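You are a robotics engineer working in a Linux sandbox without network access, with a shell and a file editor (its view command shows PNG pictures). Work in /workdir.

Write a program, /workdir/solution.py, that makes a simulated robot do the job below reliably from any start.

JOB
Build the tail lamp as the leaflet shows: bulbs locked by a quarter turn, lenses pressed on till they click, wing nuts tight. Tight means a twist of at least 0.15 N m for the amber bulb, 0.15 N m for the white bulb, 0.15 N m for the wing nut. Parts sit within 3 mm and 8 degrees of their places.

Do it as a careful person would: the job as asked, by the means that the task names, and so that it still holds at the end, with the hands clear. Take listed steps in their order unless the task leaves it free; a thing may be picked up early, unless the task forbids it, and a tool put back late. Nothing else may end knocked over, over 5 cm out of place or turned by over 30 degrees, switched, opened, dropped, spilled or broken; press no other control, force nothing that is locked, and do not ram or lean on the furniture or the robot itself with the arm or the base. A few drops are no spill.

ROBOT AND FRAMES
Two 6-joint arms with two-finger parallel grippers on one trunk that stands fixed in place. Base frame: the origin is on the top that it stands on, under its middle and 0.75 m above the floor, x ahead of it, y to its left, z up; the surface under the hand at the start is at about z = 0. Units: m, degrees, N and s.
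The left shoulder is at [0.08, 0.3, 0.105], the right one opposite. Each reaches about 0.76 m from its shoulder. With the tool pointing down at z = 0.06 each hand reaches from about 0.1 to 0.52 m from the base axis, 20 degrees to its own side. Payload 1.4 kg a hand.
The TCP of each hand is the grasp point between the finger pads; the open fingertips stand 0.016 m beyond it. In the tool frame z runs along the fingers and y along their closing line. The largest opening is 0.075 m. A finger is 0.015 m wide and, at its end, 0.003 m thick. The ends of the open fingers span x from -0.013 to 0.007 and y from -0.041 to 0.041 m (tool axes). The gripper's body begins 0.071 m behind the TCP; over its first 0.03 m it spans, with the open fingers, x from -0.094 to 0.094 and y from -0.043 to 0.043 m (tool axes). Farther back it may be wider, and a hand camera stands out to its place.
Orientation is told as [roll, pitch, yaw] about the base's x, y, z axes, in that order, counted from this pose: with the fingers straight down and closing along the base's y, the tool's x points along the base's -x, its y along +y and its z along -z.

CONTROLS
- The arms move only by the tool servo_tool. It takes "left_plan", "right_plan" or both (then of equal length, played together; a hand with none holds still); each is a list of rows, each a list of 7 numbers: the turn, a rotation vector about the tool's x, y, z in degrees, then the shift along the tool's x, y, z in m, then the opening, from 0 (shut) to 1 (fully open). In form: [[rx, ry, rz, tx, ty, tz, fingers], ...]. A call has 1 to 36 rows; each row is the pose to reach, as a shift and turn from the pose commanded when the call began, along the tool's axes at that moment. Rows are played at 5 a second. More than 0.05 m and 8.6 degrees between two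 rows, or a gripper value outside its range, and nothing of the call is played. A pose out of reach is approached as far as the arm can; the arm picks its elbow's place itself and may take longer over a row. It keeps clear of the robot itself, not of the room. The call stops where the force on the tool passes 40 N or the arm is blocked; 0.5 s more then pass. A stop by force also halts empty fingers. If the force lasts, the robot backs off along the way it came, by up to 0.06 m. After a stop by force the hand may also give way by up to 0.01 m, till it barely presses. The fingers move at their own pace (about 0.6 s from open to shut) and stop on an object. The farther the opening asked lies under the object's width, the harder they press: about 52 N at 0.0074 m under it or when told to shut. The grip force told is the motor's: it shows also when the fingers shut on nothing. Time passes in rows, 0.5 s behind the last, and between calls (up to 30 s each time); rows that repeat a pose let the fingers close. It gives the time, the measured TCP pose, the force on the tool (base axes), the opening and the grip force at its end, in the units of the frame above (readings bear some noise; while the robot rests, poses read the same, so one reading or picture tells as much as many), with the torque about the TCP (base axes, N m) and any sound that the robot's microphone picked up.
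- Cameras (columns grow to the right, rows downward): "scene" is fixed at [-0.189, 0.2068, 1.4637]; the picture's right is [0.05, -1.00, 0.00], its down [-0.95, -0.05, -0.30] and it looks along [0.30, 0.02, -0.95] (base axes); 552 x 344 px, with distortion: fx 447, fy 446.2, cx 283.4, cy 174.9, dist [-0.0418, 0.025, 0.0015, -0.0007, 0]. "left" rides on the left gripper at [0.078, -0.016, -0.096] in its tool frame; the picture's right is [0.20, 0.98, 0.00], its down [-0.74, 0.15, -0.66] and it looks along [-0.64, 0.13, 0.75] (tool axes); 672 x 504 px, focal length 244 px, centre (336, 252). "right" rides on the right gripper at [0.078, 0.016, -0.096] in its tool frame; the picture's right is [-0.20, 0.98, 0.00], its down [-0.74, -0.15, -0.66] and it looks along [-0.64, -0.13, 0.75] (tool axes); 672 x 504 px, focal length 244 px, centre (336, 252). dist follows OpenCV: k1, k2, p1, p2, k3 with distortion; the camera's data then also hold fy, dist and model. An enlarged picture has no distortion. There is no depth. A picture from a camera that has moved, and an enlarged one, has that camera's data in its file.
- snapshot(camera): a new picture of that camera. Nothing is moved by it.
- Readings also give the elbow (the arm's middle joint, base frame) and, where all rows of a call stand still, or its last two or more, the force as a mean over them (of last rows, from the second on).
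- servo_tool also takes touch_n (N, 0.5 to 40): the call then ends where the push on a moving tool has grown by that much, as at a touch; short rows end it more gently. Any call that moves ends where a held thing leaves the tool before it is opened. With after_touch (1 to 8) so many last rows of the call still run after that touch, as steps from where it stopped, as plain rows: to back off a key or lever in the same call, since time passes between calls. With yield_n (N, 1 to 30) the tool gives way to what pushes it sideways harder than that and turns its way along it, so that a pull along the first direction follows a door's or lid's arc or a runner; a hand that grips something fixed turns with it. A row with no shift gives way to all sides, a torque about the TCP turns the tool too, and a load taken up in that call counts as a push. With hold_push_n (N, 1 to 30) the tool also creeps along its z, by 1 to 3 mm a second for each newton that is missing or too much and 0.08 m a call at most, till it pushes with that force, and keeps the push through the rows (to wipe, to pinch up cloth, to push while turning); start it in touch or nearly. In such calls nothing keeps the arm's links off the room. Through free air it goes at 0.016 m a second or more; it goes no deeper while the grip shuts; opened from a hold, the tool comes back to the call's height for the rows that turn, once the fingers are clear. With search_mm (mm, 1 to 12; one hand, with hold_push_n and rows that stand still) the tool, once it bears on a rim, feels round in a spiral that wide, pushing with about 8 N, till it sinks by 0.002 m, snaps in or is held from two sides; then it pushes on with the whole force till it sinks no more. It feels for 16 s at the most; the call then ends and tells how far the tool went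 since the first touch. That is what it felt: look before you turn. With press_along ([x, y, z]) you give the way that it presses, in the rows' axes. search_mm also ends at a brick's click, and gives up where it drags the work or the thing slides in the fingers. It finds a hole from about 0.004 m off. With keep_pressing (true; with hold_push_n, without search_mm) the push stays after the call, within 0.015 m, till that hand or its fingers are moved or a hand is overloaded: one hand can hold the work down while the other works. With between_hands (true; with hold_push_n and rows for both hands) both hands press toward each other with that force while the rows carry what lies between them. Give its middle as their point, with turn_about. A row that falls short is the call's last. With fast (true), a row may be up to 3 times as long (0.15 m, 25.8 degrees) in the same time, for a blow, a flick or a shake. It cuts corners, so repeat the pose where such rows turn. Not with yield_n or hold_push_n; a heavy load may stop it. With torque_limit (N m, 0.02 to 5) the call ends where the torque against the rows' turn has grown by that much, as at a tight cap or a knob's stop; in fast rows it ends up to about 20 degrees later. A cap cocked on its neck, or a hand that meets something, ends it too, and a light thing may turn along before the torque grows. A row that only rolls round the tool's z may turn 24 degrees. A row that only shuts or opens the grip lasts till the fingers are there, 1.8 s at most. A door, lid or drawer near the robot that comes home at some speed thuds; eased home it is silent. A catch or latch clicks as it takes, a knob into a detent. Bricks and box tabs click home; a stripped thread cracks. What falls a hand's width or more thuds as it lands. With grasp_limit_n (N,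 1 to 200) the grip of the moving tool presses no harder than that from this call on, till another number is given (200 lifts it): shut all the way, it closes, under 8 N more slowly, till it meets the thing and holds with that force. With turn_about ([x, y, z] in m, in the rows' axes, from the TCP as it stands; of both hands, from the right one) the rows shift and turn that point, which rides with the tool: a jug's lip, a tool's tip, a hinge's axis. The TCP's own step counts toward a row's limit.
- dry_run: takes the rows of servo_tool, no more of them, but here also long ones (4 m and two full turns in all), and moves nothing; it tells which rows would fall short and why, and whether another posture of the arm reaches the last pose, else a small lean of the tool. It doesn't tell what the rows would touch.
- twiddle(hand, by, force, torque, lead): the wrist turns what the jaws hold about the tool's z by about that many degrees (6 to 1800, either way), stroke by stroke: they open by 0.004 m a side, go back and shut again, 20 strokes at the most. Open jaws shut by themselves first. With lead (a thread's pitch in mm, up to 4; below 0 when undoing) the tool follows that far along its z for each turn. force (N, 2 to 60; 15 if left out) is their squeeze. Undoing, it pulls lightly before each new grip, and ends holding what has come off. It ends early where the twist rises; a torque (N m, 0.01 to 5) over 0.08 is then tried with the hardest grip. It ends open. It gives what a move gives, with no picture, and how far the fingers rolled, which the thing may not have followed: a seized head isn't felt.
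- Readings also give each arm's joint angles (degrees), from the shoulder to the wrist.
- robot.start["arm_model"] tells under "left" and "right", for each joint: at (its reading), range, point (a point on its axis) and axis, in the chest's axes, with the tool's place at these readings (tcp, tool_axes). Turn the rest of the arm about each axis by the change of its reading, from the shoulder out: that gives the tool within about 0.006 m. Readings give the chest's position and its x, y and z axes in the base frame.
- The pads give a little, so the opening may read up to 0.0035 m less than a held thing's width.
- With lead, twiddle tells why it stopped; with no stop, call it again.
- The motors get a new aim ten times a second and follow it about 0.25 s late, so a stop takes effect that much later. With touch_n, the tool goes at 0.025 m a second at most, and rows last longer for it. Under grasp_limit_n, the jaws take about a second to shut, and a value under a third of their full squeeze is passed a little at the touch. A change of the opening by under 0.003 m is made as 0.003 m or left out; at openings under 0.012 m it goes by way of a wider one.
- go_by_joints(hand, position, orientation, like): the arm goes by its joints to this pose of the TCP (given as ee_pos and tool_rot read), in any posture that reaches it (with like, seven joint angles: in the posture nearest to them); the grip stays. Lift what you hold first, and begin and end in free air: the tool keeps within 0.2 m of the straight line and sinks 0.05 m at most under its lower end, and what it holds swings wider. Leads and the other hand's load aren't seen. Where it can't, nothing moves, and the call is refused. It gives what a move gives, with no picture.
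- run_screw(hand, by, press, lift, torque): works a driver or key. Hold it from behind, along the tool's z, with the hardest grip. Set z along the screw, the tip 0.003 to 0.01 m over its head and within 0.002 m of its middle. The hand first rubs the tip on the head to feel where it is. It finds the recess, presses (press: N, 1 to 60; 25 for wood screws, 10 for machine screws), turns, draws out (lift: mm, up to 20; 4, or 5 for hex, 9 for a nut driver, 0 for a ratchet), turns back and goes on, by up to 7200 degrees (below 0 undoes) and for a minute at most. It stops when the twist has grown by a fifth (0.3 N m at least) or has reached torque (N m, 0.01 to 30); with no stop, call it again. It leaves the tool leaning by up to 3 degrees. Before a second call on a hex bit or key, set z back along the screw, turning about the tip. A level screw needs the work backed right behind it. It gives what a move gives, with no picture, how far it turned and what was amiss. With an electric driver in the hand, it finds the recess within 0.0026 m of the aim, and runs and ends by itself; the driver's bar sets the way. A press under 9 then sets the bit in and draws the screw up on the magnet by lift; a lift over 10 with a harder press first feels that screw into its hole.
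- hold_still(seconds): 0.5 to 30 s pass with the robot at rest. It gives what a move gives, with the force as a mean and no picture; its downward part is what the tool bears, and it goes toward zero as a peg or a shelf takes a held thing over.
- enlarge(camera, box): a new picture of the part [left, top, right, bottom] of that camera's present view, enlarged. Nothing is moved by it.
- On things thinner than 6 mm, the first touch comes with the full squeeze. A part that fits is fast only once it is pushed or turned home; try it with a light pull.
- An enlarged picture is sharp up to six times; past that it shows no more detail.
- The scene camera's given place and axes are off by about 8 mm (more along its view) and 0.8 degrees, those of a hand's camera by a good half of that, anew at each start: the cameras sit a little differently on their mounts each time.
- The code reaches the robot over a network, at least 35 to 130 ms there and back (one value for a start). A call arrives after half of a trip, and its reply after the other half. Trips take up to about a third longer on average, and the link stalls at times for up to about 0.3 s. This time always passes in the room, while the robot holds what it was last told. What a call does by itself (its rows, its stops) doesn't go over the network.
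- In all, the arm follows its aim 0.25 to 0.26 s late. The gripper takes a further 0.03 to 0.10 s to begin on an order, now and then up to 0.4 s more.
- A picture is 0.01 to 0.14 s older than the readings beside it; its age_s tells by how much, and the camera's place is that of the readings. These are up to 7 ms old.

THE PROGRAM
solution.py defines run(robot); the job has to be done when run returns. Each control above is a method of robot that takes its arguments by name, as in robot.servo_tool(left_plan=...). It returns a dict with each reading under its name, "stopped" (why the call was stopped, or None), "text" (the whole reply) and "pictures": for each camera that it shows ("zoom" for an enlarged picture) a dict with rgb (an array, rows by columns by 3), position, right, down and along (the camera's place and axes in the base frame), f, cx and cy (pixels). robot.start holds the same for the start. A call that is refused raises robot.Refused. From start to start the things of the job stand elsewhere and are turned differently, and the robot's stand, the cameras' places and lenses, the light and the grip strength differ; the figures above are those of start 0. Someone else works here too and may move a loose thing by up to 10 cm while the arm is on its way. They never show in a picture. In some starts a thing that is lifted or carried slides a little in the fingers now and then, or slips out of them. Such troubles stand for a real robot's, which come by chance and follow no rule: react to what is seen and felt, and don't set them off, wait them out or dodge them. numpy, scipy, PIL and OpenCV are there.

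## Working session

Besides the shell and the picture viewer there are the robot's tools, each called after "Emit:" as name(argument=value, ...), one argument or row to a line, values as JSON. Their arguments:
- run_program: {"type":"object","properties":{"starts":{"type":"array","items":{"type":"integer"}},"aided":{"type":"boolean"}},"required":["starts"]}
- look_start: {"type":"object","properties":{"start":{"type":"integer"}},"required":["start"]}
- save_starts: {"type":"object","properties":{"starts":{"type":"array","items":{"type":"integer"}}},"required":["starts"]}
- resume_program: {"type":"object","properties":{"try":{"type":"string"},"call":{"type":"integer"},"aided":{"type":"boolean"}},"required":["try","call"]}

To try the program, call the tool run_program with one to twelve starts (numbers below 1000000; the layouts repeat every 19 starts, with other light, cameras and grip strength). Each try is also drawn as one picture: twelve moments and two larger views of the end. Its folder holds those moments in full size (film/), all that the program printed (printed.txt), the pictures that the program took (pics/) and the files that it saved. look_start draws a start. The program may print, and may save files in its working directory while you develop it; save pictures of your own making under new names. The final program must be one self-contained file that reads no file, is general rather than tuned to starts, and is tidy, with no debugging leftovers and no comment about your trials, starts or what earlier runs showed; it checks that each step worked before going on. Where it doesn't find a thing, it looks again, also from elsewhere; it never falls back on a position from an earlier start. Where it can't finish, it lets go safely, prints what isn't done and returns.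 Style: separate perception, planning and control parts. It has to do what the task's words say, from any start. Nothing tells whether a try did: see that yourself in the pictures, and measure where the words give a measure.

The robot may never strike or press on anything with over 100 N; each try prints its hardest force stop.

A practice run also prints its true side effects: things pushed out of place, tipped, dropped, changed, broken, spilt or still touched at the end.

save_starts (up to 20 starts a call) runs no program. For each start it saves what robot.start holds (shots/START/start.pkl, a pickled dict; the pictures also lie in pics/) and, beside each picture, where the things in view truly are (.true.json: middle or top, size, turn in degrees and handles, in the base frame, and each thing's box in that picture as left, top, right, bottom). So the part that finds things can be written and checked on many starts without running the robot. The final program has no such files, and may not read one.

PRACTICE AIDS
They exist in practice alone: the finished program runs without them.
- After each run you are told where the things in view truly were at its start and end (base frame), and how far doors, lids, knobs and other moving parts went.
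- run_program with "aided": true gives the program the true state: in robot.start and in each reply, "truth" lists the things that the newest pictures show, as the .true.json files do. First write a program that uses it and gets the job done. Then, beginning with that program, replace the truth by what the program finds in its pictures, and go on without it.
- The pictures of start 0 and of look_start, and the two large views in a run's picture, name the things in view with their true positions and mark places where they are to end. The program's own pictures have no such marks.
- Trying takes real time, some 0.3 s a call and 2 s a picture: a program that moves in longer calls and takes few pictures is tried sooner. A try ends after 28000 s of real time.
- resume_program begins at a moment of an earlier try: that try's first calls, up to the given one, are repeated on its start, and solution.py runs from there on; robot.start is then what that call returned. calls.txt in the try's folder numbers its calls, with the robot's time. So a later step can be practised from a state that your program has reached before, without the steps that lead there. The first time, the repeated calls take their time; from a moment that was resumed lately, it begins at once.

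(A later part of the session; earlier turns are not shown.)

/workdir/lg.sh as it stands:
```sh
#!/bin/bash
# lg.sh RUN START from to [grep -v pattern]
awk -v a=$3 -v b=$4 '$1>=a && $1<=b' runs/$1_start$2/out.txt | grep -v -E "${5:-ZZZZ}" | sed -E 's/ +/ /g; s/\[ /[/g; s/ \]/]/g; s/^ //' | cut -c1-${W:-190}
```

```bash
cd /workdir && ls && wc -l src/*.py
```

```text
an1.py
an2.py
an3.py
an4.py
an5.py
an6.py
build.py
ck.py
ckl.py
dev.py
e1.py
e10.py
e11.py
e12.py
e2.py
e3.py
e4.py
e5.py
e6.py
e7.py
e8.py
e9.py
ed1.py
eng.py
exp
lg.sh
lib.py
mk.py
mont.py
of.py
pics
rec.py
runs
sf.py
sf2.py
sf3.py
shots
show.py
sm.py
solution.py
src
src_031
src_036
src_040
src_046
src_048
src_051
src_054
start0
sv.py
t1.py
t10.py
t11.py
t12.py
t13.py
t14.py
t15.py
t16.py
t17.py
t18.py
t19.py
t2.py
t20.py
t21.py
t22.py
t23.py
t24.py
t25.py
t26.py
t27.py
t28.py
t29.py
t3.py
t30.py
t31.py
t32.py
t33.py
t34.py
t35.py
t36.py
t37.py
t4.py
t40.py
t41.py
t42.py
t43.py
t44.py
t45.py
t46.py
t47.py
t48.py
t49.py
t5.py
t50.py
t51.py
t52.py
t53.py
t54.py
t55.py
t56.py
t57.py
t58.py
t59.py
t6.py
t60.py
t61.py
t62.py
t63.py
t64.py
t65.py
t66.py
t67.py
t68.py
t69.py
t7.py
t70.py
t71.py
t72.py
t73.py
t74.py
t75.py
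t76.py
t77.py
t78.py
t79.py
t8.py
t80.py
t81.py
t82.py
t83.py
t9.py
tmp
   113 src/a_geometry.py
    69 src/b_kinematics.py
   134 src/c_solids.py
   375 src/d_models.py
   270 src/e_outline.py
   119 src/f_calibration.py
   146 src/g_eyes.py
   165 src/h_charts.py
   186 src/i_scout.py
   134 src/k_paths.py
   293 src/l_routes.py
   214 src/m_arm.py
   173 src/n_hands.py
   168 src/o_fitter.py
   235 src/z_job.py
  2794 total
```

```bash
cd /workdir && W=210 ./lg.sh 054 94 1075 1215 'fit' | head -120
```

```text
1079 1832.8 measure_heading right wing nut[0 126 45] -> -0.01941
1080 1834.8 ST BIGSLACK r tcp [-2.6 122.9 63.9] w 19.6 slack [0.3 1.6 1.5 -2.6 -0.8 -0.8] F [-0.7 1.1 8.3] T [-0.07 0.08 -0.07]
1081 1836.6 ST BIGSLACK r tcp [-2.9 123.2 63.6] w 19.6 slack [0.2 2.5 1.4 -1.9 -0.7 -0.8] F [-0.2 0.3 9.4] T [-0.1 0.09 -0.08]
1082 1838.4 settle [153.8 -89.7 -9.1 1.6 125.1 57.1] -> False
1084 1841.8 << servo_tool right hand out of reach, approached as far as the arm can: row 1 (row 1: the arm can't take that pose from this posture; short by 0.0 m and 3.0 degrees)
1084 1841.8 !! close_on the arm could not follow
1084 1841.8 !! stroke the arm could not follow
1084 1841.8 !! fasten the arm could not follow
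1084 1841.8 >> recover wing nut y0.126
1089 1848.0 back_off right -> None
1089 1848.0 ST back_off r tcp [14.9 129.8 103.7] w 19.9 slack [-0.5 1. -1.5 1.1 0. -0.7] F [-2.8 -5.8 -3.1] T [0.04 -0.02 -0.05]
1089 1848.0 >> reconsider wing nut[0 126 45] wing nut y0.126
1092 1852.4 inspect right wing nut[0 126 45] 0.003 -> [-0. -0. -161.7 0.1 125.9 36.9]
1092 1852.4 >> fasten wing nut[0 126 46] wing nut y0.126
1100 1872.3 measure_heading left wing nut[0 126 46] -> 0.03063
1101 1874.7 ST BIGSLACK l tcp [-2.1 130.1 69.5] w 19.9 slack [1.1 1.9 2.3 -3. -0.5 -0.6] F [-0.5 -3.7 13.2] T [0.27 0.13 -0.08]
1102 1876.7 ST BIGSLACK l tcp [-1.6 130.5 69.4] w 20.3 slack [1.1 2.3 2.7 -2.7 2.4 -0.2] F [-2.7 -1.7 13.9] T [0.27 0.29 -0.09]
1103 1878.5 ST BIGSLACK l tcp [-1.5 130.8 69.] w 20.3 slack [1.1 3.2 2.4 -1.3 3.1 0.8] F [-4.3 1.3 13.8] T [0.12 0.26 0.03]
1103 1878.5 settle [167.3 26.1 -13.8 2.2 128.6 57.6] -> False
1105 1881.7 !! close_on the fingers closed to 0 mm on the wing nut
1105 1881.7 !! stroke the fingers closed to 0 mm on the wing nut
1105 1881.7 !! fasten the fingers closed to 0 mm on the wing nut
1105 1881.7 >> recover wing nut y0.126
1109 1887.7 back_off left -> None
1109 1887.7 ST back_off l tcp [5.4 143.6 106.8] w 19.9 slack [-0.2 -1.3 1. 1. 0. -0.2] F [1.2 -4.8 2.2] T [-0.09 -0.02 -0.01]
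1109 1887.7 >> reconsider wing nut[0 126 46] wing nut y0.126
1117 1906.2 inspect right wing nut[0 126 46] 0.003 -> [-0. -0. -162.9 0.1 125.7 36.9]
1117 1906.2 >> fasten wing nut[0 126 46] wing nut y0.126
1125 1926.2 measure_heading left wing nut[0 126 46] -> 0
1127 1930.2 ST BIGSLACK l tcp [-1.1 135.4 60.5] w 19.6 slack [1.1 1.4 1. -3.2 3. 0.2] F [-4. -0.9 7.4] T [0.14 0.1 -0.11]
1128 1931.8 ST BIGSLACK l tcp [-1.1 135.4 60.5] w 19.6 slack [1.1 1.5 1. -3.1 2.8 1.5] F [-4.9 -0.4 8.1] T [0.06 0.14 0.04]
1128 1931.8 settle [168.5 24.9 -7.9 1.3 128.3 57.8] -> False
1130 1935.2 !! close_on the fingers closed to 0 mm on the wing nut
1130 1935.2 !! stroke the fingers closed to 0 mm on the wing nut
1130 1935.2 !! fasten the fingers closed to 0 mm on the wing nut
1130 1935.2 >> recover wing nut y0.126
1133 1939.2 back_off left -> None
1133 1939.2 ST back_off l tcp [4.4 138.7 90.7] w 19.9 slack [-0.2 -1. -1.5 1.1 0.1 -0.2] F [0.1 1.2 -3.8] T [-0.09 0.01 0.04]
1133 1939.2 >> reconsider wing nut[0 126 46] wing nut y0.126
1141 1957.8 inspect right wing nut[0 126 46] 0.003 -> [-0. -0. -164.5 -0. 126.2 37.6]
1141 1957.8 >> fasten wing nut[0 126 46] wing nut y0.126
1149 1978.0 measure_heading left wing nut[0 126 46] -> -0.2348
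1151 1982.3 ST BIGSLACK l tcp [-1.1 129. 69.5] w 19.9 slack [1.1 3.2 1.7 -1.7 1.4 -0.7] F [-2.4 -1.1 12.8] T [0.17 0.27 -0.11]
1152 1984.3 ST BIGSLACK l tcp [-0.8 128.7 69.6] w 20.3 slack [1. 2.9 1.7 -2.1 1.7 1.] F [-5.1 2.4 10.7] T [0.02 0.21 0.04]
1152 1984.3 settle [169.5 23. -1.8 0.5 128. 58.5] -> False
1154 1988.4 !! close_on the fingers closed to 0 mm on the wing nut
1154 1988.4 !! stroke the fingers closed to 0 mm on the wing nut
1154 1988.4 !! fasten the fingers closed to 0 mm on the wing nut
1154 1988.4 >> recover wing nut y0.126
1158 1994.2 back_off left -> None
1158 1994.2 ST back_off l tcp [10.8 139. 103.8] w 19.9 slack [-0.5 -1.1 0.4 0.9 0.1 -0.8] F [2.4 -4.2 1.1] T [-0.1 -0.03 -0.07]
1158 1994.2 >> reconsider wing nut[0 126 46] wing nut y0.126
1166 2012.7 inspect right wing nut[0 126 46] 0.003 -> [-0. -0. -162.4 0. 126. 37.]
1166 2012.7 >> fasten wing nut[0 126 46] wing nut y0.126
1174 2032.6 measure_heading left wing nut[0 126 46] -> -0.5776
1174 2032.6 stroke wing nut[0 126 46] wing nut y0.126 3.142 -> (left False)
1177 2035.9 measure_heading left wing nut[0 126 46] -> -0.4915
1177 2035.9 stroke wing nut[0 126 46] wing nut y0.126 3.142 -> (left False)
1185 2059.1 measure_heading right wing nut[0 126 46] -> 0.003417
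1187 2062.4 settle [162.7 -66.3 -11.9 2.3 125.6 58.] -> True
1188 2064.0 close_on right wing nut[0 126 46] . 30 -> None
1188 2064.0 ST close_on r tcp [2.1 125.3 58.5] w 12.3 slack [-0.3 0.3 0.3 -0.2 0.4 -0.3] F [0.2 2.1 1.8] T [-0.02 0. -0.01]
1193 2074.6 stroke wing nut[0 126 45] wing nut y0.126 3.142 -> (right False)
1201 2097.2 measure_heading left wing nut[0 126 45] -> 0.003687
1202 2099.1 ST BIGSLACK l tcp [3.9 133. 60.8] w 19.9 slack [-0.4 1.6 1.1 -2.6 0.4 -0.7] F [-0.3 0.2 5.6] T [0.07 0.09 -0.07]
1204 2102.3 ST BIGSLACK l tcp [3.8 132.9 60.5] w 19.9 slack [-0.3 1.9 0.9 -3.4 -0.9 -0.4] F [0. 3.4 5.6] T [0.07 0.05 -0.1]
1204 2102.3 settle [167.4 -30.7 8.3 -0.4 128. 57.5] -> False
1206 2106.0 !! close_on the fingers closed to 4 mm on the wing nut
1206 2106.0 !! stroke the fingers closed to 4 mm on the wing nut
1206 2106.0 !! fasten the fingers closed to 4 mm on the wing nut
1206 2106.0 >> recover wing nut y0.126
1212 2114.8 back_off left -> None
1212 2114.8 ST back_off l tcp [-2.2 112. 124.1] w 19.9 slack [0.5 0.9 -1.1 0.9 -0.1 0.9] F [-2.8 5.7 -2.2] T [-0.13 0.01 0.05]
1212 2114.8 >> reconsider wing nut[0 126 45] wing nut y0.126
```

```bash
cd /workdir && W=230 ./lg.sh 054 94 1092 1106 'zzzz' | head -60; cat src/n_hands.py
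```

```text
1092 1852.4 fit wing_nut 123 0.39 [0. 0. -21.89 0.08 -0.02 0.89]
1092 1852.4 fit wing_nut 122 0.22 [0. 0. -2.95 1.72 -3.39 2.62]
1092 1852.4 fit wing_nut 124 0.23 [0. 0. -12.45 0.38 -0.63 3.57]
1092 1852.4 fit wing_nut 124 0.23 [0. 0. -26.04 0.35 -0.65 3.56]
1092 1852.4 fit wing_nut 98 0.31 [0. 0. 19.07 0.19 -0.16 3.08]
1092 1852.4 fit wing_nut 99 0.46 [0. 0. 3.77 0.05 -0.04 0.81]
1092 1852.4 fit wing_nut 100 0.28 [0. 0. 4.46 -0.59 1.56 3.08]
1092 1852.4 fit wing_nut 98 0.47 [0. 0. -25.53 0.06 -0.12 0.84]
1092 1852.4 fit wing_nut 102 0.27 [0. 0. -6.84 -0.86 2. 1.84]
1092 1852.4 fit wing_nut 112 0.31 [0. 0. -5.24 1.31 -2.73 3.17]
1092 1852.4 fit wing_nut 111 0.32 [0. 0. -20.39 1.35 -2.75 3.2]
1092 1852.4 fit wing_nut 125 0.39 [0. 0. -9.58 0.06 -0.19 1.1]
1092 1852.4 inspect right wing nut[0 126 45] 0.003 -> [-0. -0. -161.7 0.1 125.9 36.9]
1092 1852.4 >> fasten wing nut[0 126 46] wing nut y0.126
1099 1872.3 fit housing 309 0.97 [-0.13 -0.02 0.05 -0.67 0.08 -0.03]
1100 1872.3 fit wing_nut 113 0.45 [0. 0. 1.75 -0.29 -0.23 -0.17]
1100 1872.3 measure_heading left wing nut[0 126 46] -> 0.03063
1101 1874.7 ST BIGSLACK l tcp [-2.1 130.1 69.5] w 19.9 slack [1.1 1.9 2.3 -3. -0.5 -0.6] F [-0.5 -3.7 13.2] T [0.27 0.13 -0.08]
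1102 1876.7 ST BIGSLACK l tcp [-1.6 130.5 69.4] w 20.3 slack [1.1 2.3 2.7 -2.7 2.4 -0.2] F [-2.7 -1.7 13.9] T [0.27 0.29 -0.09]
1103 1878.5 ST BIGSLACK l tcp [-1.5 130.8 69.] w 20.3 slack [1.1 3.2 2.4 -1.3 3.1 0.8] F [-4.3 1.3 13.8] T [0.12 0.26 0.03]
1103 1878.5 settle [167.3 26.1 -13.8 2.2 128.6 57.6] -> False
1105 1881.7 !! close_on the fingers closed to 0 mm on the wing nut
1105 1881.7 !! stroke the fingers closed to 0 mm on the wing nut
1105 1881.7 !! fasten the fingers closed to 0 mm on the wing nut
1105 1881.7 >> recover wing nut y0.126


# ======================================================================================
# Control: going, taking and putting down
# ======================================================================================

class Hands:
    """The basic skills. One arm works at a time while the other is parked."""

    def __init__(self, arms, planner, eyes):
        self.arms, self.planner, self.eyes = arms, planner, eyes
        self.working, self.engaged = set(), None

    def engage(self, arm):
        """Makes sure of an arm's aim, which a stop of the other arm may have changed."""
        arm.aim_known &= arm is self.engaged
        self.engaged = arm
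        arm.take_aim()

    def move(self, arm, goal):
        self.engage(arm)
        arm.correction = np.eye(4)
        arm.follow(self.planner.space(arm).path(arm.joints, goal), rest=2)

    def park(self, arm, other_goal):
        self.move(arm, self.planner.parking(arm, other_goal))
        self.working.discard(arm.side)

    def travel(self, arm, goal):
        other = self.planner.other(arm)
        if other.side in self.working or self.planner.elbow_room(arm, goal, other.joints) < 2 * Space.TRAVEL_GAP:
            self.park(other, goal)
        self.working.add(arm.side)
        self.move(arm, goal)

    def reaches(self, arm, goal):
        """Travels to a goal if there is a free way; tells whether there was."""
        try:
            self.travel(arm, goal)
        except Blocked:
            return False
        return True

    def travel_to(self, arm, tool):
        arm.correction = np.eye(4)
        goal = arm.joints_for(tool)
        if not joint_room(arm.motor_angles(goal)) > 0:
            raise Trouble("the place is out of reach")
        self.travel(arm, goal)

    def look_at(self, arm, point, **options):
        """Brings the camera over a point; tells whether it could."""
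        arm.correction = np.eye(4)
        return any(self.reaches(arm, joints) for joints in self.planner.outlooks(arm, point, **options)[:15:5])

    def sweep(self, arm, lean):
        """Swings the drawn-in hand round high over the table, looking to either side; yields at each halt."""
        self.engage(arm)
        outward = 1 if arm.side == "left" else -1
        for roll, swings in ((90, (-55, -25, 5, 35, 65, 95)), (-90, (70, 40, 10, -20, -50)), (0, (50,))):
            for swing in swings:
                arm.follow([perch(outward * swing * DEG, 0.17, 0.195, lean, outward * roll * DEG)], 0.045, 8 * DEG)
                yield
        self.working.add(arm.side)

    def rise(self, arm, height):
        """Lifts the tool straight up; at the end of its reach, by the shoulder alone."""
        goal = shifted(arm.tool, EZ * height)
        if np.isnan(arm.joints_for(goal)).any():
            self.sink(arm, -height, np.zeros(3))
        else:
            arm.glide(goal)

    def close_on(self, arm, part, grasp, squeeze):
        arm.grip(0, squeeze)
        if not grasp.width - 4.5 * MM < arm.width < grasp.width + 2.5 * MM:
            width = arm.width
            arm.grip(grasp.opening)
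            raise Trouble(f"the fingers closed to {width / MM:.0f} mm on the {part.kind.name}")

    def come_down(self, arm, part, tool, opening, hover=Planner.HOVER):
        """Brings the fingers down to a pose beside a part, measuring the part once more on the way.

        Fingertips that drag cannot be centred, so they go the last of the way to the table afterwards.
        """
        beside, arm.opening = inv(part.pose) @ tool, opening
        self.travel_to(arm, shifted(tool, EZ * hover))
        arm.glide(shifted(tool, EZ * (hover - Planner.LIFT)), rest=2)
        if not self.eyes.measure(arm, self.eyes.close_up(arm, part), part, 1.5 * MM, 1.5 * DEG):
            raise Trouble(f"the {part.kind.name} is not where it was")
        goal, balls = part.pose @ beside, gripper_balls(opening)
        spare = max(0, 3.5 * MM - (apply(goal, balls[:, :3])[:, 2] - balls[:, 3]).min())
        goal = shifted(goal, EZ * spare)
        arm.glide(goal, 0.006)
        arm.settle(goal, tolerance=1.0 * MM, height=1.0 * MM, heading=1.5 * DEG, tries=4)
        if norm((arm.tool - goal)[:3, 3]) > 3.5 * MM:
            raise Trouble(f"the fingers did not get down beside the {part.kind.name}")
        if spare > 1.5 * MM:
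            self.sink(arm, spare + (arm.tool - goal)[2, 3] + 2.5 * MM, EZ * FINGERTIP)

    def take(self, hop):
        """Grips a part and lifts it."""
        arm, part, grasp = hop.arm, hop.part, hop.grasp
        twin = inv(part.pose) @ hop.source
        self.come_down(arm, part, hop.start, grasp.opening)
        self.close_on(arm, part, grasp, part.kind.squeeze)
        held, meant = inv(arm.tool) @ part.pose @ twin, inv(grasp.tool)
        held[:3, :3] = rot(EY * rotvec(held[:3, :3] @ meant[:3, :3].T)[1]) @ meant[:3, :3]
        held[1, 3] = meant[1, 3]
        arm.load = Load(part, grasp, hop.source, held, held, arm.width)
        self.rise(arm, Planner.HOVER)

    def shove(self, shove):
        arm, part = shove.arm, shove.part
        self.come_down(arm, part, shove.start, 0.0, shove.hover)
        arm.glide(shifted(arm.tool, shove.along * (shove.run_up + Shove.RUN)), 0.006, free=False)
        part.pose = shifted(part.pose, shove.along * Shove.RUN)
        arm.glide(shifted(arm.tool, shove.along * -0.01), 0.006)
        self.rise(arm, shove.hover)

    def let_go(self, arm, opening):
        load = arm.load
        load.part.pose = arm.tool @ load.pose
        arm.grip(opening)
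        arm.load = None

    def sink(self, arm, depth, point):
        """Lowers the tool by the shoulder alone, which does not sway it. Gives how far it went."""
        before = apply(arm.tool, point)[2]
        arm.follow([arm.joints + np.eye(6)[1] * depth / -arm.jacobian(point)[5, 1]], 0.003, rest=2, free=False)
        return before - apply(arm.tool, point)[2]

    def push(self, arm, force, point, seconds=1.0):
        """Builds up a downward push at a point that rides with the tool."""
        load = arm.jacobian(point)[5] * -force / Arm.STIFFNESS
        aim = arm.motor_angles(arm.joints) + load
        aim[1] += arm.friction[1][1]
        arm.steer(aim, 0.012, rest=int(seconds * 5))

    def put_down(self, arm, target):
        """Sets the load on the table; one that is to right itself is drawn toward the upright."""
        load = arm.load
        self.travel_to(arm, shifted(target @ inv(load.pose), EZ * Planner.HOVER))
        self.eyes.measure_load(arm)
        arm.glide(shifted(target @ inv(load.pose), EZ * 0.003), 0.008)
        self.sink(arm, 0.005, load.pose[:3, 3])
        if Kind.teeters(target):
            arm.glide(shifted(arm.tool, target[:3, 2] * (-0.01, -0.01, -0.001)), 0.006, free=False)
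        arm.relax()
        self.let_go(arm, load.grasp.opening)
        load.part.pose = load.part.kind.settled(pose((*load.part.pose[:2, 3], target[2, 3]), target[:3, :3]))
        self.rise(arm, Planner.HOVER)

    def back_off(self, arm):
        """After a step has failed: takes the push off, lifts the hand clear and gives the part that it has lost."""
        self.engage(arm)
        load, lost = arm.load, None
        if load:
            arm.grip(0, load.part.kind.squeeze)
            if abs(arm.width - load.width) > 3 * MM:
                self.let_go(arm, load.grasp.opening)
                lost = load.part
        arm.relax()
        if not arm.load and arm.opening < arm.width - 2 * MM:
            arm.grip(arm.width + 8 * MM)
        for bias in (1, 1, 0.002, 0.002, 0.002):
            space, outward = self.planner.space(arm), unit((arm.tool - arm.foot)[:3, 3] * (1, 1, 0))
            tools = np.array([shifted(arm.tool, 0.015 * unit(EZ + aside * outward)) for aside in (0, 1, -1)])
            q = np.nan_to_num(arm.joints_for(tools))
            merits = np.where((space.room(q) > 0) & (space.leeway(q) > 0), space.gaps(q) + (bias, 0, 0), -1)
            if space.gaps(arm.joints[None])[0] < Space.TRAVEL_GAP and merits.max() > -1:
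                arm.glide(tools[merits.argmax()])
        return lost
```

```bash
cd /workdir && cat src/o_fitter.py src/z_job.py
```

```text
# ======================================================================================
# Control: setting parts in, pressing them home and turning them tight
# ======================================================================================

class Fitter:
    """Works at the housing. Every step is measured against the housing itself."""

    FLEX = 0.17 * MM
    PECKS = [np.zeros(3)] * 2 + [rot(EZ * yaw * DEG) @ EX * 1.4 * MM for yaw in (90, 270, 30, 210, 150, 330)]
    PITCH = {NUT: 1 * MM, AMBER_BULB: 4 * MM, WHITE_BULB: 4 * MM}
    STIFF, TIGHT = 0.25, 0.42

    def __init__(self, planner, eyes, hands):
        self.planner, self.eyes, self.hands = planner, eyes, hands

    def sight(self, arm, y):
        self.eyes.anchor(arm, self.eyes.view(arm, np.array((0, 0.6 * y, FLOOR)), 0.13))
        if arm.load:
            self.eyes.measure_load(arm)

    def line_up(self, arm, seat, mouth):
        """Holds the load just over a pose, so that it gets there when the shoulder alone lowers it."""
        def over(height):
            slope = arm.jacobian(arm.load.pose[:3, 3])[:, 1]
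            return nudged(mouth, slope / slope[5] * height) @ inv(arm.load.pose)

        arm.glide(over(0.004), 0.008, rest=2)
        for _ in range(3):
            self.sight(arm, seat.y)
            before = arm.reading
            arm.settle(over(0.003), arm.load.pose[:3, 3], heading=seat.heading)
            if arm.reading is before:
                break

    def gauge(self, arm, seat, mouth):
        """Sets a nut's rim on the stud's tip, since a picture tells badly how far off so small a part is.

        Gives a function that tells the nut's height from then on by the motors alone.
        """
        load, point = arm.load, arm.load.pose[:3, 3]
        self.line_up(arm, seat, shifted(mouth, arm.tool[:3, 1] * 0.004))
        self.hands.sink(arm, 0.009, point)
        self.hands.push(arm, 3, point, 0.4)
        ray, error = self.eyes.calibration.mount(arm.side)[:3, 3] - point, seat.mouth - apply(arm.tool, point)[2]
        load.pose = load.gripped = shifted(load.pose, ray * np.clip(error, -3 * MM, 3 * MM) / (arm.tool[2, :3] @ ray))
        datum = apply(chain(arm.reading)[0], point)[2] - seat.mouth
        arm.relax()
        self.hands.rise(arm, 0.01)
        return lambda: apply(chain(arm.reading)[0], point)[2] - datum

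    def goes_in(self, arm, seat, height):
        """Lowers the load and pushes; under a push the arm bends, so that the height reads too low."""
        point, inside = arm.load.pose[:3, 3], max(seat.mouth - 0.0035, (seat.mouth + seat.rest) / 2)
        self.hands.sink(arm, 0.007, point)
        for force in seat.pushes:
            self.hands.push(arm, force, point, 0.4)
            if height() + self.FLEX * force < inside:
                return True
        return False

    def set_in(self, arm, seat, yaw):
        """Brings the load down into its seat; where it catches, it is lifted, measured again and tried a little aside."""
        load = arm.load
        self.hands.travel_to(arm, flat(0, seat.y, yaw, seat.approach) @ inv(load.pose))
        self.sight(arm, seat.y)
        arm.glide(flat(0, seat.y, yaw, seat.approach - 0.002) @ inv(load.pose), 0.008)
        mouth, arm.snapped = flat(0, seat.y, yaw, seat.mouth), False
        height = self.gauge(arm, seat, mouth) if seat.kind is NUT else lambda: (arm.tool @ load.pose)[2, 3]
        for peck in self.PECKS:
            self.line_up(arm, seat, shifted(mouth, peck))
            if self.goes_in(arm, seat, height):
                if height() > seat.rest + 0.002:
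                    arm.glide(shifted(arm.tool, EZ * (seat.rest + MM - height())), 0.006, free=False)
                return
            arm.relax()
            self.hands.rise(arm, 0.01)
        raise Trouble(f"the {seat.kind.name} would not go in")

    def leave(self, arm, seat):
        """Lets go of the load in its seat and lifts the hand off."""
        part = arm.load.part
        arm.relax()
        self.hands.let_go(arm, seat.release)
        part.fast = part.kind in LENSES and arm.snapped
        part.pose, part.fitted = flat(0, seat.y, yaw_of(part.pose), seat.home if part.fast else seat.rest), True
        self.hands.rise(arm, Planner.HOVER)

    def press_till_snap(self, arm, point):
        for force in (8, 14, 20, 26, 32):
            if not arm.snapped:
                self.hands.push(arm, force, point, 0.6)

    def touch_down(self, part, at, opening, yaws):
        """Brings the fingertips of whichever hand suits best just over a point of a part."""
        axes = [tool_axes(yaw * DEG, lean * DEG) for yaw in yaws for lean in (0, 10, 20, 30)]
        arm, tool = self.planner.stance([pose(at + EZ * 0.004 - R[:, 2] * FINGERTIP, R) for R in axes], opening)
        arm.opening = opening
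        self.hands.travel_to(arm, shifted(tool, EZ * Planner.LIFT))
        self.sight(arm, at[1])
        arm.glide(tool, 0.008)
        return arm

    def press_seal(self, part):
        """Presses the seal's two cross bars down with the open fingers."""
        arm = self.touch_down(part, EZ * (part.pose[2, 3] + 0.003), 0.059, (0, 180))
        for force in (5, 12, 20, 28):
            self.hands.push(arm, force, EZ * FINGERTIP)
        arm.relax()
        self.hands.rise(arm, Planner.HOVER)
        return arm

    def press_lens(self, part):
        """Presses on a lens with the fingertips till it clicks."""
        arm = self.touch_down(part, part.pose[:3, 3] + EZ * 0.052, 0.02, range(0, 360, 30))
        arm.snapped = False
        self.press_till_snap(arm, EZ * FINGERTIP)
        arm.relax()
        self.hands.rise(arm, 0.02)
        part.fast = arm.snapped
        return arm

    def stroke(self, part, seat, wanted):
        """Turns a part clockwise in one grip; gives the arm, and whether the part stood tight from the start of it."""
        arm, tools = self.planner.stroke(part, wanted)
        grasp = part.kind.turning_grasps[0]
        arm.opening = grasp.opening
        self.hands.travel_to(arm, shifted(tools[0], EZ * Planner.LIFT))
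        self.eyes.anchor(arm, self.eyes.view(arm, part.pose[:3, 3], 0.08))
        if part.kind.folds and abs(self.eyes.measure_heading(arm, part)) > 14 * DEG:
            return arm, False
        arm.glide(tools[0], 0.008)
        arm.settle(tools[0], tolerance=1.5 * MM, heading=3 * DEG, tries=2)
        self.hands.close_on(arm, part, grasp, 30)
        start, lead = arm.tool, self.PITCH[part.kind] / (2 * np.pi)
        path = [shifted(tool, (start - tools[0])[:3, 3] - EZ * (MM + lead * Planner.STEP * k)) for k, tool in enumerate(tools)]
        try:
            arm.follow(arm.joints_for(np.array(path[1:])), free=False, torque_limit=self.STIFF)
            stiff = arm.torque[2] > self.STIFF
        except Interrupted:
            stiff = True
        before, after = (np.arctan2(tool[1, 1], tool[0, 1]) for tool in (start, arm.tool))
        turned = (before - after + 0.5) % (2 * np.pi) - 0.5 - stiff * 30 * DEG
        tight = stiff and turned < 20 * DEG and self.resists(arm, part)
        part.pose = flat(0, seat.y, yaw_of(part.pose) - turned, max(seat.home, part.pose[2, 3] - lead * turned))
        arm.relax()
        arm.grip(grasp.opening)
        self.hands.rise(arm, Planner.LIFT)
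        return arm, tight

    def resists(self, arm, part):
        """Whether a gripped part stands against some degrees more with the twist of a tight one."""
        axis, start = pose(part.pose[:3, 3]), arm.tool
        for degrees in (3, 6, 10, 14):
            arm.glide(axis @ flat(0, 0, -degrees * DEG) @ inv(axis) @ start, free=False, rest=2)
            if arm.torque[2] > self.TIGHT:
                return True
        return False

    def tighten(self, part, seat):
        """Turns a bulb or a nut, stroke by stroke, till it is tight; gives the arm that did it."""
        wanted, strokes = (180 * DEG, 50) if part.kind is NUT else (135 * DEG, 5)
        for _ in range(strokes):
            arm, tight = self.stroke(part, seat, wanted)
            if tight:
                return arm
        raise Trouble(f"the {part.kind.name} does not get tight")


# ======================================================================================
# The job
# ======================================================================================

class Job:
    PATIENCE, SEARCHES = 10, 2

    def __init__(self, robot):
        model, chest = robot.start["arm_model"], np.array(robot.start["chest position"])
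        self.calibration = Calibration({side: (chest + model[side]["point"][0]) * (1, 1, 0) for side in SIDES})
        self.bench = Bench()
        self.arms = {side: Arm(robot, side, self.calibration) for side in SIDES}
        self.eyes = Eyes(robot, self.bench, self.calibration)
        self.scout = Scout(self.bench, self.calibration, self.eyes)
        self.planner = Planner(self.bench, self.calibration, self.arms)
        self.hands = Hands(self.arms, self.planner, self.eyes)
        self.fitter = Fitter(self.planner, self.eyes, self.hands)
        self.to_do = list(SEATS)

    # ---- looking

    def shoot(self, arm):
        return self.scout.shoot(arm, self.planner.other(arm))

    def sweep(self, lean=15 * DEG):
        """Wide pictures of the whole table from both hands."""
        for arm in self.arms.values():
            arm.opening = FULL_OPENING
            self.hands.move(arm, perch(0, 0.17, 0.195, lean))
        return [self.shoot(arm) for arm in self.arms.values() for _ in self.hands.sweep(arm, lean)]

    def glance(self, point):
        """A wide picture from high over a point, if a hand can get there."""
        for arm in sorted(self.arms.values(), key=lambda arm: norm(arm.foot[:3, 3] - point)
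                          - 0.2 * (arm.side in self.hands.working)):
            if self.hands.look_at(arm, point, distances=(0.13, 0.16, 0.2)):
                return [self.shoot(arm)]
        return []

    def survey(self):
        """Finds the housing and all that stands round it, and measures the arms against the housing."""
        shots = [self.shoot(arm) for arm in self.arms.values()] + self.sweep()
        for arm in self.arms.values():
            self.eyes.measure_fingertips(arm)
        if not self.scout.find_housing(shots):
            self.calibration.start_from(np.eye(4))
            shots += self.sweep(30 * DEG)
            if not self.scout.find_housing(shots):
                raise Trouble("the housing was not found")
        self.scout.take_stock(shots)
        for arm in self.arms.values():
            for joints in self.planner.varied_outlooks(arm, EZ * FLOOR, 4):
                if self.hands.reaches(arm, joints):
                    self.eyes.anchor(arm, self.eyes.view(arm))

    def search(self, part):
        """Looks for a part round where it last was; tells whether it was found."""
        shots = []
        for corner in square(part.middle, 0.05)[[0, 2, 1, 3]]:
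            shots += self.glance(np.r_[corner, 0.02])
            if len(shots) > 1 and self.scout.find_again(part, shots):
                return True
        return False

    def search_or_forget(self, part):
        if not self.search(part):
            self.bench.things.remove(part)

    def search_everywhere(self, kind):
        """Looks over the whole table again, then from over each stretch of it; tells whether all of a kind were found."""
        shots = self.sweep()
        self.scout.take_stock(shots)
        if kind in self.scout.missing():
            for x, y in itertools.product((0.25, 0.45), (-0.5, -0.25, 0, 0.25, 0.5)):
                shots += self.glance(apply(self.calibration.base, (x, y, 0.02)))
            self.scout.take_stock(shots)
        if kind in self.scout.missing() and self.scout.decoys:
            self.scout.decoys = []
            self.scout.take_stock(shots)
        return kind not in self.scout.missing()

    def examine(self, part, arm, move):
        """Looks closely at a part and its neighbours, with the hand turned as for the move if there is one."""
        if not self.hands.look_at(arm, part.middle, like=move and arm.joints_for(move.start)):
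            return
        gone = self.scout.review(self.shoot(arm), part.middle)
        viewers = itertools.chain([arm], () if part in gone else self.viewpoints(part.middle, arm))
        seen = any(self.scout.make_out(viewer, part) for viewer in viewers)
        if not seen and part not in gone:
            self.scout.decoys.append(part)
        for thing in gone:
            if thing is not part:
                self.search(thing)
        if not seen:
            self.search_or_forget(part)

    def viewpoints(self, point, first=None):
        """Brings one hand after the other to different outlooks on a point, and yields the arm at each."""
        for arm in sorted(self.arms.values(), key=lambda arm: (arm is not first, norm(arm.foot[:3, 3] - point))):
            for joints in self.planner.varied_outlooks(arm, point, 2):
                if self.hands.reaches(arm, joints):
                    yield arm

    def inspect(self, part, doubt, viewpoints):
        """The pose of a part in the housing from the first viewpoint that shows it; None if none does."""
        poses = (self.eyes.inspect(arm, part, doubt) for arm in viewpoints)
        return next((T for T in poses if T is not None), None)

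    # ---- building

    def perform(self, move, seat):
        """Makes a move; a lens that it brings to its seat is pressed on in the same grip."""
        arm, part = move.arm, move.part
        if isinstance(move, Shove):
            self.hands.shove(move)
            return
        self.hands.take(move)
        if not move.final:
            self.hands.put_down(arm, move.target)
            return
        self.fitter.set_in(arm, seat, yaw_of(move.target))
        try:
            if part.kind in LENSES:
                self.fitter.press_till_snap(arm, arm.load.pose[:3, 3])
        finally:
            self.fitter.leave(arm, seat)

    def fasten(self, part, seat):
        """Presses or turns a part home as its kind needs, and checks that it sits there."""
        arm = self.arms[min(self.hands.working)]
        if part.kind is SEAL:
            arm = self.fitter.press_seal(part)
        elif part.kind.turning_grasps:
            arm = self.fitter.tighten(part, seat)
            part.fast = part.pose[2, 3] < seat.home + 2 * MM
        elif part.kind in LENSES and not part.fast:
            arm = self.fitter.press_lens(part)
        part.pose = flat(0, seat.y, yaw_of(part.pose), seat.home)
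        seen = self.inspect(part, 1.5 * MM, itertools.chain([arm], () if part.fast else self.viewpoints(part.middle)))
        if not (part.fast if seen is None else seat.holds(seen, 1.7 * MM, part.fast)):
            raise Trouble(f"the {part.kind.name} does not sit home in its place")

    def reconsider(self, part, seat):
        """After a mishap at a seat: a part that is not well in it counts as loose again, or as lost."""
        seen = self.inspect(part, 3 * MM, self.viewpoints(part.middle))
        if seen is not None and seat.holds(seen, seat.rest - seat.home + 2 * MM, part.fast):
            part.pose = flat(0, seat.y, yaw_of(seen), np.clip(seen[2, 3], seat.home, seat.rest))
            part.fast = part.fast and seen[2, 3] < seat.home + 2 * MM
        elif part.fast:
            return
        elif seen is not None:
            part.pose, part.fitted = seen, False
        elif not self.search(part):
            self.bench.things.remove(part)
            if not self.search_everywhere(part.kind):
                self.bench.things.append(part)

    def recover(self, seat):
        """Gets the hands clear and empty after a mishap, and finds out where the parts are."""
        for arm in self.arms.values():
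            lost = self.hands.back_off(arm) if arm.side in self.hands.working else None
            if lost and lost.kind is seat.kind and norm(lost.middle[:2] - (0, seat.y)) < 0.02:
                lost.pose, lost.fitted = flat(0, seat.y, yaw_of(lost.pose), seat.rest), True
            elif lost:
                lost.pose = shifted(lost.pose, -EZ * lost.pose[2, 3])
                self.search_or_forget(lost)
            elif arm.load:
                self.hands.put_down(arm, self.planner.stop_for(arm))
        if self.bench.part_in(seat):
            self.reconsider(self.bench.part_in(seat), seat)

    def fill(self, seat):
        """Works at a seat, planning anew after every look, move and mishap, till a part sits home in it."""
        done, failed, examined, shaken, searches = [], [], [], False, 0
        for _ in range(50):
            move = None
            try:
                if shaken:
                    self.recover(seat)
                    examined, shaken = [], False
                if self.bench.part_in(seat):
                    self.fasten(self.bench.part_in(seat), seat)
                    return
                move = self.planner.next_move(seat, done, failed)
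                looks = [(move.part, move.arm)] if move else itertools.product(self.bench.loose(seat.kind),
                                                                               self.arms.values())
                look = next((look for look in looks if look not in examined), None)
                if look:
                    examined.append(look)
                    self.examine(*look, move)
                elif move:
                    self.perform(move, seat)
                    done, examined = done + [move], []
                elif searches < self.SEARCHES:
                    searches += 1
                    self.search_everywhere(seat.kind)
                else:
                    break
            except Trouble:
                failed, shaken = failed + [move], True
                if len(failed) >= self.PATIENCE:
                    raise
        raise Trouble(f"no way was found to bring the {seat.kind.name} to its place")

    def assemble(self):
        while self.to_do:
            self.fill(self.to_do[0])
            self.to_do.pop(0)

    def withdraw(self):
        """Puts down what a hand still holds and parks both arms."""
        for arm in sorted(self.arms.values(), key=lambda arm: arm.side not in self.hands.working):
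            for _ in range(3):
                try:
                    self.hands.back_off(arm)
                    if arm.load:
                        self.hands.put_down(arm, self.planner.stop_for(arm))
                    self.hands.park(arm, self.planner.other(arm).joints)
                    break
                except Trouble as trouble:
                    print(f"The {arm.side} arm is not clear yet: {trouble}.")


def run(robot):
    job = Job(robot)
    try:
        job.survey()
        job.assemble()
        print("The tail lamp is built.")
    except Exception as trouble:
        print(f"Stopped: {trouble}. Not fitted: {', '.join(seat.kind.name for seat in job.to_do)}.")
    finally:
        job.withdraw()
```

```bash
cd /workdir && ls runs/ | tail -5; ls runs/054_start94 | grep -E '^r1(09|10|12|14|17)' | tr '\n' ' '; python3 show.py 054 94 3 0.8 1099-1150 && echo ok
```

```text
052_start56
053_start56
053_start94
054_start56
054_start94
r1091.jpg r1092.jpg r1099.jpg r1100.jpg r1124.jpg r1125.jpg r1140.jpg r1141.jpg r1148.jpg r1149.jpg r1173.jpg r1174.jpg r1176.jpg r1177.jpg 10
ok
```

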